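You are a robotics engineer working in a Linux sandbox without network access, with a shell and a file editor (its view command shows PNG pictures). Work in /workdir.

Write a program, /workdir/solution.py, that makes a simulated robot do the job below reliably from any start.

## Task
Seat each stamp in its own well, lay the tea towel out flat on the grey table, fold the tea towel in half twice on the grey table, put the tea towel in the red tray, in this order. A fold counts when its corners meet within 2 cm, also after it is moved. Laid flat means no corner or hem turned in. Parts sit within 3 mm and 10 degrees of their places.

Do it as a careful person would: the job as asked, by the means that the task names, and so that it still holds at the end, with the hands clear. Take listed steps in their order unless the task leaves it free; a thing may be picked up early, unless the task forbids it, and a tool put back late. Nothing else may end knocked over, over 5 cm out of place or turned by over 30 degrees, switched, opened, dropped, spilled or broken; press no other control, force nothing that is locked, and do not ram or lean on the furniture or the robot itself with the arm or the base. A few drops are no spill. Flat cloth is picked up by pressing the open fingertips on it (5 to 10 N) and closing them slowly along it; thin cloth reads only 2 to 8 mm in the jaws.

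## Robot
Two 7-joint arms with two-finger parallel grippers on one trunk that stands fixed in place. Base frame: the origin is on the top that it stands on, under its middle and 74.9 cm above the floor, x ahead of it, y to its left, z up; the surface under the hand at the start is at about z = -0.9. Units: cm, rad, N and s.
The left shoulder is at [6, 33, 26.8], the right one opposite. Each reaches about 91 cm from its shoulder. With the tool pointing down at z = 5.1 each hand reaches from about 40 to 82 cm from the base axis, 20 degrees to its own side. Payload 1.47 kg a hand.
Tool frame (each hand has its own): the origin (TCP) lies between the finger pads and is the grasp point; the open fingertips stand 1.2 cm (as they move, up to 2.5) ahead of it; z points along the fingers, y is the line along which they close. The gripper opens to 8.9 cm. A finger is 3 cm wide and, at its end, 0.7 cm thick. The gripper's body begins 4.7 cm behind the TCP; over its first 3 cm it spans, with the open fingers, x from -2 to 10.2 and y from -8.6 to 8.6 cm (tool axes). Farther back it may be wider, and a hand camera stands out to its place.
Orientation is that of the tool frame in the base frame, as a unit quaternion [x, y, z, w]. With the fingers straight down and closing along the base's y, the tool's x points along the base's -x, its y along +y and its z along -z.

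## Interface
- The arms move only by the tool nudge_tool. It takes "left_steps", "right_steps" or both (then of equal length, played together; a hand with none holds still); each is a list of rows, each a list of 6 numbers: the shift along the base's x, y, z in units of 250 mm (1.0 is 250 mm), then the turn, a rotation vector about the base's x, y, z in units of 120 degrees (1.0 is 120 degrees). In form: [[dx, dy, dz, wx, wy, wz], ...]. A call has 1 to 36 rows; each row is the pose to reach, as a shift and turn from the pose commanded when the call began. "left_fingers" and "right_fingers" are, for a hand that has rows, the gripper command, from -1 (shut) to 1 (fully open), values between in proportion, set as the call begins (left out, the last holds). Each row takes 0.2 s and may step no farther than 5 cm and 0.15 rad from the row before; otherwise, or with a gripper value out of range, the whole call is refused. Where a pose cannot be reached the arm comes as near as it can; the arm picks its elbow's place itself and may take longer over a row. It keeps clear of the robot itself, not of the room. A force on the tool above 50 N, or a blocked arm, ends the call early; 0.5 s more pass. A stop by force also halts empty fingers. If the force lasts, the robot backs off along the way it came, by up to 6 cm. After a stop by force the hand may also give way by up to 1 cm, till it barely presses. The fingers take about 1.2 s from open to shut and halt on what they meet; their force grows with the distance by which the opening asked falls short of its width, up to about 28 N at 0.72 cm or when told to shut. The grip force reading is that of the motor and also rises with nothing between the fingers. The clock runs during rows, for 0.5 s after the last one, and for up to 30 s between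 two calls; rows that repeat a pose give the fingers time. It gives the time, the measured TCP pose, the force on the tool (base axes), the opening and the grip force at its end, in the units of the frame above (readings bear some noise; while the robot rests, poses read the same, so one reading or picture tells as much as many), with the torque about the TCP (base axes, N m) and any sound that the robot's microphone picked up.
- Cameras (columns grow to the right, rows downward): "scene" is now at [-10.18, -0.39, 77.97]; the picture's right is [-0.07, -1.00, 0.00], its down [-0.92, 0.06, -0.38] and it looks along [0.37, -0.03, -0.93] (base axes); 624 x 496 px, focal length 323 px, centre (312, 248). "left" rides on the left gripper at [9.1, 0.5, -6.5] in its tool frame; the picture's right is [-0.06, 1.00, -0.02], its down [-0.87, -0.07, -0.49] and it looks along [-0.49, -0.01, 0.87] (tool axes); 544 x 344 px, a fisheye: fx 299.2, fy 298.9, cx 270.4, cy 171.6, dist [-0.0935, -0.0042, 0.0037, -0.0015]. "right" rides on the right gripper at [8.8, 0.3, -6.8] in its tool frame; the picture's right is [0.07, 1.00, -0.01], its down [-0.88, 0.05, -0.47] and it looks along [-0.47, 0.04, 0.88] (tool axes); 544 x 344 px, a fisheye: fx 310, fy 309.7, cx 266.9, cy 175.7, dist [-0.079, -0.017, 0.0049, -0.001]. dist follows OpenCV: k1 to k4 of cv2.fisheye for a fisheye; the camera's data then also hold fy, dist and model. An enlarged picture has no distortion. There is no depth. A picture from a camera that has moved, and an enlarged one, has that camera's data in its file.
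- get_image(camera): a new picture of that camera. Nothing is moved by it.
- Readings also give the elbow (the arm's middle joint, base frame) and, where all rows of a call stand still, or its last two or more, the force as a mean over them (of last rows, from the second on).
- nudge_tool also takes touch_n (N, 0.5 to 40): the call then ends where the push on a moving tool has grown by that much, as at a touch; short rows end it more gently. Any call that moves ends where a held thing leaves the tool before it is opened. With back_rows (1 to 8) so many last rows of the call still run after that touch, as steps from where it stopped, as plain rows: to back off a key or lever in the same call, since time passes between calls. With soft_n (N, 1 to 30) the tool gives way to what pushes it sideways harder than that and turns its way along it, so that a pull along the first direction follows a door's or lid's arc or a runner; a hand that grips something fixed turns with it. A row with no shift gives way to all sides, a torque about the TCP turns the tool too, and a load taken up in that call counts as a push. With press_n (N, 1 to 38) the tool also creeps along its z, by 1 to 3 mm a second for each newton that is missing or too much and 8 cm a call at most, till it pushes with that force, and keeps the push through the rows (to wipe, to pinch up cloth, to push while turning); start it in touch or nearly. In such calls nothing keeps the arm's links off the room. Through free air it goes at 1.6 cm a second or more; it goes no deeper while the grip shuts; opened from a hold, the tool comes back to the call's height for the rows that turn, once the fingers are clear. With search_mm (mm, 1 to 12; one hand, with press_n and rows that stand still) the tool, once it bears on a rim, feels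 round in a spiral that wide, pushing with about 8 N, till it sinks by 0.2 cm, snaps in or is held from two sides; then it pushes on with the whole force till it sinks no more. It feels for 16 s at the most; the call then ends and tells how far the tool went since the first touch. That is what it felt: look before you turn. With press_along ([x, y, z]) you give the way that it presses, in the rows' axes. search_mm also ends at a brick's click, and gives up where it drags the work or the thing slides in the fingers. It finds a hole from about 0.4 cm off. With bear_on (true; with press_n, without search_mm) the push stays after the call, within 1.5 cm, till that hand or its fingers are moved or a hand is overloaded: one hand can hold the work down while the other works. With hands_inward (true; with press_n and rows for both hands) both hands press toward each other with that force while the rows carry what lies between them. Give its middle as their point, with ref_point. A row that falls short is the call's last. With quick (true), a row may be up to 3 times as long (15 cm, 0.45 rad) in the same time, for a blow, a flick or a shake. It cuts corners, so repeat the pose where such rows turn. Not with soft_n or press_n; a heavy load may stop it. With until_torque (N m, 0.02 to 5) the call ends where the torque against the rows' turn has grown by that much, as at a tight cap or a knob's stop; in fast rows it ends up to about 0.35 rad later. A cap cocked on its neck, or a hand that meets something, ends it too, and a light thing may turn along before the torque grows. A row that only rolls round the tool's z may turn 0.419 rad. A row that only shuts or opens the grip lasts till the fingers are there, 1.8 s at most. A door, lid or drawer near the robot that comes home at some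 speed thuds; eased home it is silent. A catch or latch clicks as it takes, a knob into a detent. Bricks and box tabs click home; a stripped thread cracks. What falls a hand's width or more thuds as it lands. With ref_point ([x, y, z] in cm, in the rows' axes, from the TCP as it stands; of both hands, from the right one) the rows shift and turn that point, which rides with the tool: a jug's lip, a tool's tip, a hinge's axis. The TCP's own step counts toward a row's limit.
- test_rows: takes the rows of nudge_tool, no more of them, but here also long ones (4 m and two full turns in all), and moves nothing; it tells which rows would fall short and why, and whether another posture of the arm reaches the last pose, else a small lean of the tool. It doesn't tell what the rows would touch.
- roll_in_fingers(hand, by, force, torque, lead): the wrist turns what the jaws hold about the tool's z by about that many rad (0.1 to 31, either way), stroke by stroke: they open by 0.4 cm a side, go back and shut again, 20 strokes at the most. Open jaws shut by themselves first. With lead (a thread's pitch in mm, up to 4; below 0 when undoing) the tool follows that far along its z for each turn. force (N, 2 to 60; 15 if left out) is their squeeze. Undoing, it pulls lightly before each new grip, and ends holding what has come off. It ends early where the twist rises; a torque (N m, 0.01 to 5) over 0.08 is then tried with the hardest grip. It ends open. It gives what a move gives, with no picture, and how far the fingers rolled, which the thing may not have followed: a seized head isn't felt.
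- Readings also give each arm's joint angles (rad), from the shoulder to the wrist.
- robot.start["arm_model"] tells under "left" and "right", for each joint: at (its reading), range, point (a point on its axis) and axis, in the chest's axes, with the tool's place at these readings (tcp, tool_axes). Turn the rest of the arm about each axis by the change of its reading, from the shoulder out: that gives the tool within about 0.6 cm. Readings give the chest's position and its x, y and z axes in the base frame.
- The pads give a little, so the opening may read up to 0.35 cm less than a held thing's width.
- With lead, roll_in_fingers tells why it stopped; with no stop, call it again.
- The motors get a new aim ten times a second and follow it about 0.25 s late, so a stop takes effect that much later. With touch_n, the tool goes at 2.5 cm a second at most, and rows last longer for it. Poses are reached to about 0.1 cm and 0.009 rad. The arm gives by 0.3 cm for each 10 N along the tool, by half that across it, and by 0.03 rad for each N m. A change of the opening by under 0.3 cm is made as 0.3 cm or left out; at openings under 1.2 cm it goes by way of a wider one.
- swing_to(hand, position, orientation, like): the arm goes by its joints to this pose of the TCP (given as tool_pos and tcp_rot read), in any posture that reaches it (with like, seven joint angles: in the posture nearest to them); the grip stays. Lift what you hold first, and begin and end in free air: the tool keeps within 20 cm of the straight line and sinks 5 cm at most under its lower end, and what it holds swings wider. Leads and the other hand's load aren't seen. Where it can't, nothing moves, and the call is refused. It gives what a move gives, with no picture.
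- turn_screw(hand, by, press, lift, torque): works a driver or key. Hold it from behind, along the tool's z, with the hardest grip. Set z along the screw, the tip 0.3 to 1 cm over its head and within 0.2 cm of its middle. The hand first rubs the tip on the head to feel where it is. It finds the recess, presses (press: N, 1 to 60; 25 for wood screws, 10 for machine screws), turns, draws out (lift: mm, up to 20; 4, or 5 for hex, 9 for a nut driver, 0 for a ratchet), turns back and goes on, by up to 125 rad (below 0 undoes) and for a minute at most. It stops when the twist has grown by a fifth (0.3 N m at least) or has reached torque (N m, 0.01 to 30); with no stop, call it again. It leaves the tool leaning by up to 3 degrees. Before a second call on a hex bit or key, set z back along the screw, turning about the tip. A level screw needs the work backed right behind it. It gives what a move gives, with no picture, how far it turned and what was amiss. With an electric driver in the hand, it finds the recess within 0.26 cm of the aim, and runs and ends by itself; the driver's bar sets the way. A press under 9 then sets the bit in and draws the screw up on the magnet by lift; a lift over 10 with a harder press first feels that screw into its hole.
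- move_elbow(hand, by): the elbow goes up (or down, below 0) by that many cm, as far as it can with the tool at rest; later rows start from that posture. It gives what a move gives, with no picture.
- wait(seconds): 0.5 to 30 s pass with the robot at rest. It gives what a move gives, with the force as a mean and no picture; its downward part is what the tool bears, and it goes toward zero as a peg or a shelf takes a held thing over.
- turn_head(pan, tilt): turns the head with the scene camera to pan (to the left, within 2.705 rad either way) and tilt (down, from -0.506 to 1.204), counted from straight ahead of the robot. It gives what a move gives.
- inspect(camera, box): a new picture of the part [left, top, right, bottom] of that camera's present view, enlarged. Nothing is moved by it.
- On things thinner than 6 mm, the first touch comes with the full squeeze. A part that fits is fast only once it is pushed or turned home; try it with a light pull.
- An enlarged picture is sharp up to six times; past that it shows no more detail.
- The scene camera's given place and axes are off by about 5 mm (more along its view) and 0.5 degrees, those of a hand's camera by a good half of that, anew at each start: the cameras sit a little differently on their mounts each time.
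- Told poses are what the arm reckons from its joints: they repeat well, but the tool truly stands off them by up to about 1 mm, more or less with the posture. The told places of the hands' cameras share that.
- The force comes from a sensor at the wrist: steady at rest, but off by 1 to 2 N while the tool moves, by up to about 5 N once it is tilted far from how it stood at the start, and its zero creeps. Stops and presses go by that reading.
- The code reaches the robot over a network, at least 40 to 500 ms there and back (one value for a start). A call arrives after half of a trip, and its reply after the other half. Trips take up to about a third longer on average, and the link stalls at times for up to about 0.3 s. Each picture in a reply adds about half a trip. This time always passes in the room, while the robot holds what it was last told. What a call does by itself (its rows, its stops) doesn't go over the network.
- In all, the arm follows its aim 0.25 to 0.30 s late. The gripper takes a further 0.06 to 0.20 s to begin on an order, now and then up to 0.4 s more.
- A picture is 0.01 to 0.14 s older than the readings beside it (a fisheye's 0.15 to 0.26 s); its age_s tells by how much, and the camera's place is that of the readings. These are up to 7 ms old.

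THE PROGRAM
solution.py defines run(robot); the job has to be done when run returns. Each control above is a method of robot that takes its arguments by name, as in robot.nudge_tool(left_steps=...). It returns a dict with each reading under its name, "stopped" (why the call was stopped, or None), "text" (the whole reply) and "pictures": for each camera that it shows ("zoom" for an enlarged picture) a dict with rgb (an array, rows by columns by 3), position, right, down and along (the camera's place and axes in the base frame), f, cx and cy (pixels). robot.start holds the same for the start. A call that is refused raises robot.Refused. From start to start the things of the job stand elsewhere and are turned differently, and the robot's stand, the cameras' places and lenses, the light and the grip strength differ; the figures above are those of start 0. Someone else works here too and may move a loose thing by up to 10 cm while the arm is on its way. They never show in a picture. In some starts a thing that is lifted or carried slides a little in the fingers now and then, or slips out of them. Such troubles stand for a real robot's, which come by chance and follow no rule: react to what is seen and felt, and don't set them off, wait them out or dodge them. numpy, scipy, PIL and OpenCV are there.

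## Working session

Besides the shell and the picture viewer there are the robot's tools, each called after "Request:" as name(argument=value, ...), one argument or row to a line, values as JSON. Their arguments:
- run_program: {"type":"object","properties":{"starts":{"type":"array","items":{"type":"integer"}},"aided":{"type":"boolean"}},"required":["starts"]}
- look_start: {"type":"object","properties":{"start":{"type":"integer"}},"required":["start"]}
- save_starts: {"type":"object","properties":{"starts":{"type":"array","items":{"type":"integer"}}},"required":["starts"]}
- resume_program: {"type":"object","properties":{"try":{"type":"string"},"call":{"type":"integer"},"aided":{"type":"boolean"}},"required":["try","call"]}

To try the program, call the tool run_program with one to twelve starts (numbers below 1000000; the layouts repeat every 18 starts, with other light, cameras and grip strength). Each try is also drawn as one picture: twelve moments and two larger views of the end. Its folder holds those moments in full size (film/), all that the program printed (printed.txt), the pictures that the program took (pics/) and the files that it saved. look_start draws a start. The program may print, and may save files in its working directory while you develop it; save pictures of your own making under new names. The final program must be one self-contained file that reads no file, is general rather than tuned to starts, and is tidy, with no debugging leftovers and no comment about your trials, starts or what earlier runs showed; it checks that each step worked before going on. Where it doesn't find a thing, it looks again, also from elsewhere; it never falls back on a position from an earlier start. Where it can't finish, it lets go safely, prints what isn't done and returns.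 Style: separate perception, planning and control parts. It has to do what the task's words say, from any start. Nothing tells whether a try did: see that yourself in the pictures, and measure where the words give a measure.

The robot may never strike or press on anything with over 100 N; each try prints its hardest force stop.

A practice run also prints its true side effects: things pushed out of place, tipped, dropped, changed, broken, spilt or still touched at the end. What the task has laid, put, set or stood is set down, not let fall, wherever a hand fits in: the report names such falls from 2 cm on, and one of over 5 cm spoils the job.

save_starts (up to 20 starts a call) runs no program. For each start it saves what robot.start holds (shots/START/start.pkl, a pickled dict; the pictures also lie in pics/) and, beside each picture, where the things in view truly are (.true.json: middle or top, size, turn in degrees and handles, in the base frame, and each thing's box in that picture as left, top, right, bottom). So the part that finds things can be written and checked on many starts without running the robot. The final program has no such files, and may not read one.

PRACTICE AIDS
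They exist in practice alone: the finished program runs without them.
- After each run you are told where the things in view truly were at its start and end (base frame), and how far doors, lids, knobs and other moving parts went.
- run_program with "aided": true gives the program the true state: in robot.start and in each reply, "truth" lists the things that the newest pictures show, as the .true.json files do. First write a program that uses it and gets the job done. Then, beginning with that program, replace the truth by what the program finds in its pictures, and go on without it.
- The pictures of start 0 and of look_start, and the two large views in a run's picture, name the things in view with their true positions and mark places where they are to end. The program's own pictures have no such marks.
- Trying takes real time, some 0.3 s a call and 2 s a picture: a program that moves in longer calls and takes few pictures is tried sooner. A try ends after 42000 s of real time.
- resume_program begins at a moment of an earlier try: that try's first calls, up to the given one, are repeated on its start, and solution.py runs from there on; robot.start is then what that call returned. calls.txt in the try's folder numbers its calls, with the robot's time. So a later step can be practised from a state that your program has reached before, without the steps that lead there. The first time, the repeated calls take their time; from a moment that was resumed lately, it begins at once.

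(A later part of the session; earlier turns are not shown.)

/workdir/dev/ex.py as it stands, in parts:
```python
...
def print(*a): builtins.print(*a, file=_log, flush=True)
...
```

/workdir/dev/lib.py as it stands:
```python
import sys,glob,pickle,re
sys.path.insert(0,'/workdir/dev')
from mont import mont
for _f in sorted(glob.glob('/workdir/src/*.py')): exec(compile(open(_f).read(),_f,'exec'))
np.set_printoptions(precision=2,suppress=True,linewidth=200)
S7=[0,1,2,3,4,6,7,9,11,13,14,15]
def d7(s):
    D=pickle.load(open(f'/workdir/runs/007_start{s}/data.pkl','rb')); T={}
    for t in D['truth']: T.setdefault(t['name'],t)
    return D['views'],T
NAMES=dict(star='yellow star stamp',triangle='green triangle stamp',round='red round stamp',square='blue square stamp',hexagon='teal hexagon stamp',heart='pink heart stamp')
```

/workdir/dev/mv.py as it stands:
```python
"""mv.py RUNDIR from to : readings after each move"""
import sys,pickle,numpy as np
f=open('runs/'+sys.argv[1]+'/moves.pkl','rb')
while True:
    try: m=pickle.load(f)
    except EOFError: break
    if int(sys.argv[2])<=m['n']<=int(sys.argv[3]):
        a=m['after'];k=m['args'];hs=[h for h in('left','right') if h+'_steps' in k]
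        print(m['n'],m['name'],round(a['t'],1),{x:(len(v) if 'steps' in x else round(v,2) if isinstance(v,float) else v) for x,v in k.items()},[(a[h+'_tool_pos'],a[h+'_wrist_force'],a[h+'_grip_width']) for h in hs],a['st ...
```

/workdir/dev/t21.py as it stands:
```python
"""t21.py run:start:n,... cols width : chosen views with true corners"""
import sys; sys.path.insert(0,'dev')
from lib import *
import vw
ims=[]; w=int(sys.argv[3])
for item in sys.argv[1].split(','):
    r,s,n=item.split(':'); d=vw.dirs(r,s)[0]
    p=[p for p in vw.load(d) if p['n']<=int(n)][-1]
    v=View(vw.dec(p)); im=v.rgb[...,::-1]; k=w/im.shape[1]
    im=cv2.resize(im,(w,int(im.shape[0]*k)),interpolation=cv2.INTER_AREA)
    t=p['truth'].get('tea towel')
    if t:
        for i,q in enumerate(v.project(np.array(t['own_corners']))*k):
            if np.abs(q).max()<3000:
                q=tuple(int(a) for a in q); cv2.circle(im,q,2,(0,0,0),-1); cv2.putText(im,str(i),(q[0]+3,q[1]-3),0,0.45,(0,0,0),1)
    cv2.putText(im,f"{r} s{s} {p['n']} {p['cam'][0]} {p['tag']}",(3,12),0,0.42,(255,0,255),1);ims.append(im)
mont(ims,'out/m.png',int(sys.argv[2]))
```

```bash
cd /workdir && for r in 052 060; do grep -h "SCOOP" runs/${r}_*/log.txt | python3 -c "
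import sys
v=[]
for l in sys.stdin:
    r=eval(l.split('SCOOP ')[1]); v+=[x[2:] for x in r]
print(len(v),sorted(x for x in v if x[1]<20))"
grep -h "PINCH" runs/${r}_*/log.txt | python3 -c "
import sys
v=[]
for l in sys.stdin:
    r=eval('['+l.split(' [',1)[1]); v+=[x[2:] for x in r]
print(len(v),sorted(x for x in v if x[1]<20 or x[0]<0.17))"; done; python3 dev/mv.py 060_start84 545 562 | cut -c1-220 | tail -12
```

```text
92 [(0.19, 5.1), (0.2, 6.6), (0.2, 7.0), (0.2, 7.3), (0.2, 7.8), (0.2, 10.3), (0.2, 15.6), (0.23, 3.9), (0.23, 6.2), (0.23, 6.5), (0.23, 9.7), (0.24, 7.2), (0.27, 10.6), (0.28, 7.4), (0.32, 4.8), (0.32, 6.1), (0.32, 6.4), (0.33, 5.1), (0.44, 14.1), (0.47, 17.6), (0.49, 16.6), (0.51, 19.2), (0.59, 9.2), (0.61, 14.1), (0.65, 9.8), (0.67, 9.0), (0.72, 18.9), (1.12, 18.0)]
178 [(0.0, 6.7), (0.0, 17.8), (0.0, 18.4), (0.0, 19.7), (0.0, 21.0), (0.0, 21.0), (0.0, 21.1), (0.0, 21.2), (0.0, 21.2), (0.0, 21.3), (0.0, 21.4), (0.0, 22.0), (0.0, 22.5), (0.0, 22.7), (0.0, 22.7), (0.0, 22.9), (0.0, 23.3), (0.04, 27.9), (0.08, 27.9), (0.08, 28.2), (0.09, 28.3), (0.11, 27.6), (0.11, 28.2), (0.12, 26.9), (0.12, 28.0), (0.12, 28.1), (0.15, 28.0), (0.15, 28.1), (0.15, 28.1), (0.16, 27.9), (0.23, 10.9), (0.23, 18.9), (0.23, 19.1), (0.24, 19.4), (0.24, 19.5), (0.27, 2.7), (0.27, 3.0), (0.27, 4.8), (0.27, 5.0), (0.27, 16.9), (0.28, 3.8), (0.28, 5.0), (0.28, 5.2), (0.28, 16.6), (0.29, 3.6), (0.29, 4.2), (0.29, 5.2), (0.29, 11.1), (0.31, 6.4), (0.31, 8.0), (0.32, 7.4), (0.33, 2.6), (0.33, 2.8), (0.33, 2.8), (0.33, 3.2), (0.33, 3.3), (0.35, 18.0), (0.36, 4.6), (0.39, 2.6), (0.4, 4.4), (0.4, 5.1), (0.4, 6.5), (0.44, 3.8), (0.45, 7.3), (0.55, 4.0), (0.6, 6.5), (0.65, 19.6), (0.7, 6.2), (0.86, 13.1), (1.04, 16.7)]
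120 [(0.19, 8.7), (0.2, 2.8), (0.2, 3.7), (0.2, 5.9), (0.2, 6.2), (0.2, 7.0), (0.2, 7.9), (0.2, 8.2), (0.2, 8.8), (0.2, 10.4), (0.21, 6.7), (0.24, 2.7), (0.24, 3.5), (0.24, 5.1), (0.24, 6.4), (0.24, 7.7), (0.25, 3.1), (0.27, 9.1), (0.27, 9.3), (0.27, 11.7), (0.28, 8.9), (0.28, 10.5), (0.28, 12.7), (0.29, 7.7), (0.29, 11.2), (0.29, 11.3), (0.32, 6.5), (0.32, 7.8), (0.32, 8.2), (0.32, 10.9), (0.33, 3.1), (0.33, 5.1), (0.36, 3.9), (0.36, 8.4), (0.39, 12.8), (0.43, 16.2), (0.45, 18.4), (0.48, 4.1), (0.49, 14.0), (0.51, 12.9), (0.53, 2.9), (0.53, 5.1), (0.56, 18.1), (1.12, 18.4)]
118 [(0.0, 20.1), (0.0, 22.3), (0.11, 17.4), (0.2, 17.7), (0.2, 18.8), (0.23, 19.0), (0.24, 15.2), (0.25, 15.3), (0.25, 15.4), (0.25, 17.1), (0.25, 17.1), (0.25, 17.7), (0.25, 18.5), (0.28, 17.6), (0.28, 18.1), (0.28, 18.6), (0.28, 19.5), (0.28, 19.7), (0.31, 13.0), (0.31, 19.3), (0.32, 3.2), (0.35, 18.4), (0.36, 2.4), (0.36, 4.7), (0.36, 6.8), (0.47, 19.2), (0.53, 13.1), (0.55, 3.9), (0.55, 4.3), (0.6, 18.5), (0.68, 19.8)]
549 nudge_tool 957.8 {'left_steps': 2, 'right_steps': 2, 'left_fingers': -0.01, 'right_fingers': -0.01, 'press_n': 5} [([58.97, 6.94, 0.43], [-3.8, -0.4, 15.8], 4.6), ([59.09, -6.69, 0.66], [-3.4, -1.0, 13.8], 4.6)] 
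550 nudge_tool 960.0 {'left_steps': 2, 'right_steps': 2, 'left_fingers': -0.25, 'right_fingers': -0.25, 'press_n': 5} [([59.52, 6.95, 0.82], [-4.2, -0.6, 15.8], 3.48), ([59.68, -6.73, 1.04], [-3.5, -1.4, 16.4], 3.48)] 
551 nudge_tool 961.5 {'left_steps': 1, 'right_steps': 1, 'left_fingers': -0.48, 'right_fingers': -0.48, 'press_n': 5} [([59.99, 7.01, 1.17], [-4.3, -1.0, 18.9], 2.23), ([60.19, -6.76, 1.36], [-3.8, -1.8, 17.0], 2.44)] 
552 nudge_tool 963.4 {'left_steps': 1, 'right_steps': 1, 'left_fingers': -0.72, 'right_fingers': -0.72, 'press_n': 5} [([60.2, 7.0, 1.41], [-4.0, -1.7, 16.9], 1.36), ([60.58, -6.83, 1.67], [-2.5, -1.6, 16.4], 1.27)] 
553 nudge_tool 964.9 {'left_steps': 1, 'right_steps': 1, 'left_fingers': -1.0, 'right_fingers': -1.0} [([60.24, 7.05, 1.53], [-2.0, -1.3, 14.4], 0.76), ([60.52, -6.82, 1.76], [-0.6, -0.9, 13.7], 0.68)] 
554 nudge_tool 966.2 {'left_steps': 2, 'right_steps': 2, 'left_fingers': -1.0, 'right_fingers': -1.0} [([60.24, 7.05, 1.53], [-2.1, -1.4, 14.4], 0.76), ([60.52, -6.82, 1.76], [-0.7, -0.9, 13.7], 0.68)] 
555 nudge_tool 967.9 {'left_steps': 2, 'right_steps': 2} [([60.12, 7.28, 2.13], [-0.9, -1.2, 1.7], 0.4), ([60.42, -7.05, 2.45], [-0.4, -1.2, 1.5], 0.43)] 
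557 nudge_tool 972.9 {'left_steps': 18, 'right_steps': 18} [([43.35, 7.04, 27.36], [-0.3, -0.4, -0.1], 0.4), ([43.63, -7.22, 27.67], [-0.1, -0.8, -0.1], 0.4)] 
558 nudge_tool 978.3 {'left_steps': 19, 'right_steps': 19} [([31.72, 31.5, 27.27], [0.0, -1.1, -0.5], 0.4), ([31.85, 17.11, 27.3], [-0.1, -0.4, 0.1], 0.4)] 
559 nudge_tool 979.7 {'left_steps': 3, 'right_steps': 3} [([31.72, 31.5, 27.27], [0.1, -1.1, -0.6], 0.4), ([31.85, 17.11, 27.28], [-0.1, -0.5, 0.2], 0.4)] 
560 nudge_tool 985.3 {'left_steps': 23, 'right_steps': 23} [([49.52, 31.76, 3.92], [-0.5, -0.7, -0.5], 0.4), ([49.77, 17.39, 3.9], [-0.1, -0.3, 0.2], 0.4)] 
561 nudge_tool 986.7 {'left_steps': 3, 'right_steps': 3} [([49.5, 31.75, 3.94], [-0.6, -0.6, -0.2], 0.4), ([49.75, 17.41, 3.93], [-0.2, -0.5, 0.2], 0.4)] 
```

```bash
cd /workdir && python3 dev/t21.py 60:90:231,60:90:234,60:90:600,60:90:606,60:90:647,60:90:690 3 480
```

```text
(no output)
```

View /workdir/out/m.png

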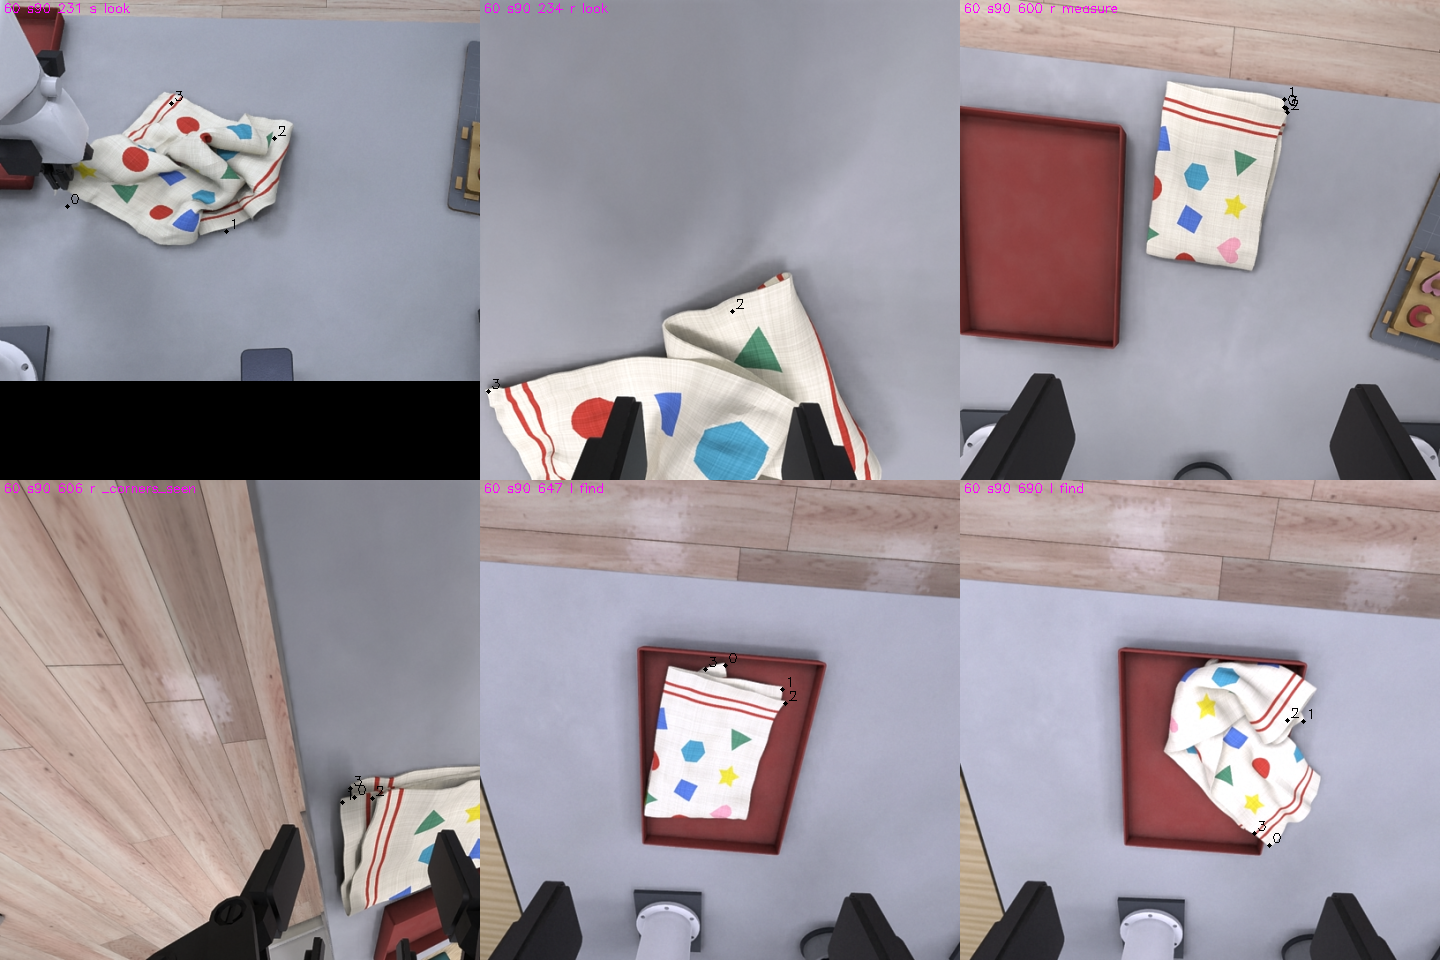

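```bash
cd /workdir && grep -h -A1 "LOADED" runs/060_*/log.txt | grep -v "^--" | sed -E 's/.*LOADED.* all ([0-9.]+).*/\1/; s/.*TRAY .*\(array\(\[(.*)\]\), array\(\[(.*)\]\)\)/\2 ;/' | tr '\n' ' '; echo; grep -A8 "SETBACK forced" runs/060_start92/log.txt | cut -c1-170; for s in 88 94; do grep -B3 "corner has moved" runs/060_start$s/log.txt | cut -c1-170; done; cat dev/t56.py | head -20; python3 dev/t56.py 60 84,87,88,89,94,95
```

```text
1.2 21.6 , 16.13 ; 1.0 21.29, 15.83 ; 1.5 21.34, 16.1  ; 1.8 22.1 , 16.52 ; 1.7 22.12, 16.21 ; 1.1 21.63, 16.   ; 2.9 21.92, 16.5  ; 1.9 22.04, 16.25 ; 1.1 21.29, 16.09 ; 1.9 21.47, 16.36 ; 11.2 24.  , 16.07 ; 1.4 22.07, 16.32 ; 1.1 22.13, 16.26 ; 1.8 21.65, 15.97 ; 1.2 21.63, 15.99 ; 1.3 22.09, 16.36 ; 1.2 21.8, 16.3 ; 1.2 22.  , 16.53 ; 1.4 22.15, 15.96 ; 0.7 21.69, 15.85 ; 
[693 t=1156] SETBACK forced ['run', 'run', 'work']
[706 t=1173] TRAY [41.02 24.06] [29.24 22.81] 6.2 (array([1.69, 0.63]), array([21.63, 16.01]))
[715 t=1189] PINCH True [('l', [42.65, 24.73, 1.46], 0.19, 27.6)]
[730 t=1223] ROUND 2
[736 t=1230] TRAY [44.08 24.39] [29.2  22.76] 5.2 (array([-0.28, -2.74]), array([29.22, 18.33]))
[742 t=1243]   SHORT left [41.62 34.27 14.04] None at [41.22 34.43 13.52] 0.11 shift _slide
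[748 t=1250] TRAY [41.09 45.49] [29.21 22.72] 4.1 (array([-0.93, -2.78]), array([28.26, 18.04]))
[751 t=1253] LOOK 64 []
[755 t=1259] LOOK 34 []
[699 t=1059] LOOK 527 [([18.4, -5.1], 0.55, 'r'), ([22.9, 13.4], 0.85, 'r')]
[710 t=1075] PINCH True [('r', [25.17, 13.12, 1.05], 0.24, 24.6)]
[716 t=1090] LOOK 698 [([29.0, -6.9], 0.55, 'l')]
[719 t=1093] SETBACK the corner has moved ['run', '_take_long_hem', '_take']
[706 t=1317] LOOK 365 [([52.6, 7.0], 0.78, 'l'), ([34.3, 18.1], 0.7, 'r')]
[716 t=1335] PINCH True [('l', [53.18, 10.37, 1.23], 0.25, 15.3)]
[722 t=1353] LOOK 446 [([33.5, -1.3], 0.73, 'l'), ([26.9, 12.3], 0.5, 'r')]
[725 t=1358] SETBACK the corner has moved ['run', '_take_long_hem', '_take']
"""t56.py RUN starts [first round]: the rounds, as seen from above, with true corners and pinches"""
from fake import *
from vw import load,dec
rows=[]; W=235; first=int(sys.argv[3]) if len(sys.argv)>3 else 2
for d in vw.dirs(sys.argv[1],sys.argv[2]):
    s=d.split('start')[1]; L=open(d+'/log.txt').read(); V=load(d); z=pickle.load(open(d+'/state.pkl','rb'))[2]
    R=[(int(a),int(b)) for a,b in re.findall(r'\[(\d+) t=\d+\] ROUND (\d+)',L)]+[(10**6,0)]
    P=[(int(n),h,eval(p),o) for n,h,p,o in re.findall(r"\[(\d+) t=\d+\] PINCH True \[\(.([lr])., (\[.*?\]), ([0-9.]+)",L)]
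    for (a,k),(b,_) in zip(R,R[1:]):
        if k<first: continue
        ev=[(int(n),e) for n,e in re.findall(r'\[(\d+) t=\d+\] (SETBACK .*|FLAT)',L) if a<int(n)<=b and 'shut_and' not in e]
        if not ev: continue
        end=ev[0][0]; vs=[p for p in V if a<p['n']<=end and p['cam']=='scene' and 'find' not in p['stack']][:3]; ms=[p for p in V if a<p['n']<=end and 'measure' in p['stack']][-1:]
        ims=[]
        for i,p in enumerate(vs+ms):
            pl=Plan(View(dec(p)),at((38,2),z),np.array([27,33]),66/W,(0,0),False); im=np.uint8(pl.rgb[::-1,::-1,::-1])[:,:W].copy()
            px=lambda q:(int(im.shape[1]-(q[1]-pl.low[1])/pl.cell),int(im.shape[0]-(q[0]-pl.low[0])/pl.cell))
            if 'tea towel' in p['truth']:
                for j,c in enumerate(p['truth']['tea towel']['own_corners']): cv2.circle(im,px(c),2,(0,0,0),-1); cv2.putText(im,str(j),px(c),0,0.4,(0,0,0),1)
            nx=[q for q in P if p['n']<q[0]<=min([end]+[v['n'] for v in vs[i+1:]])][:1]
21
```

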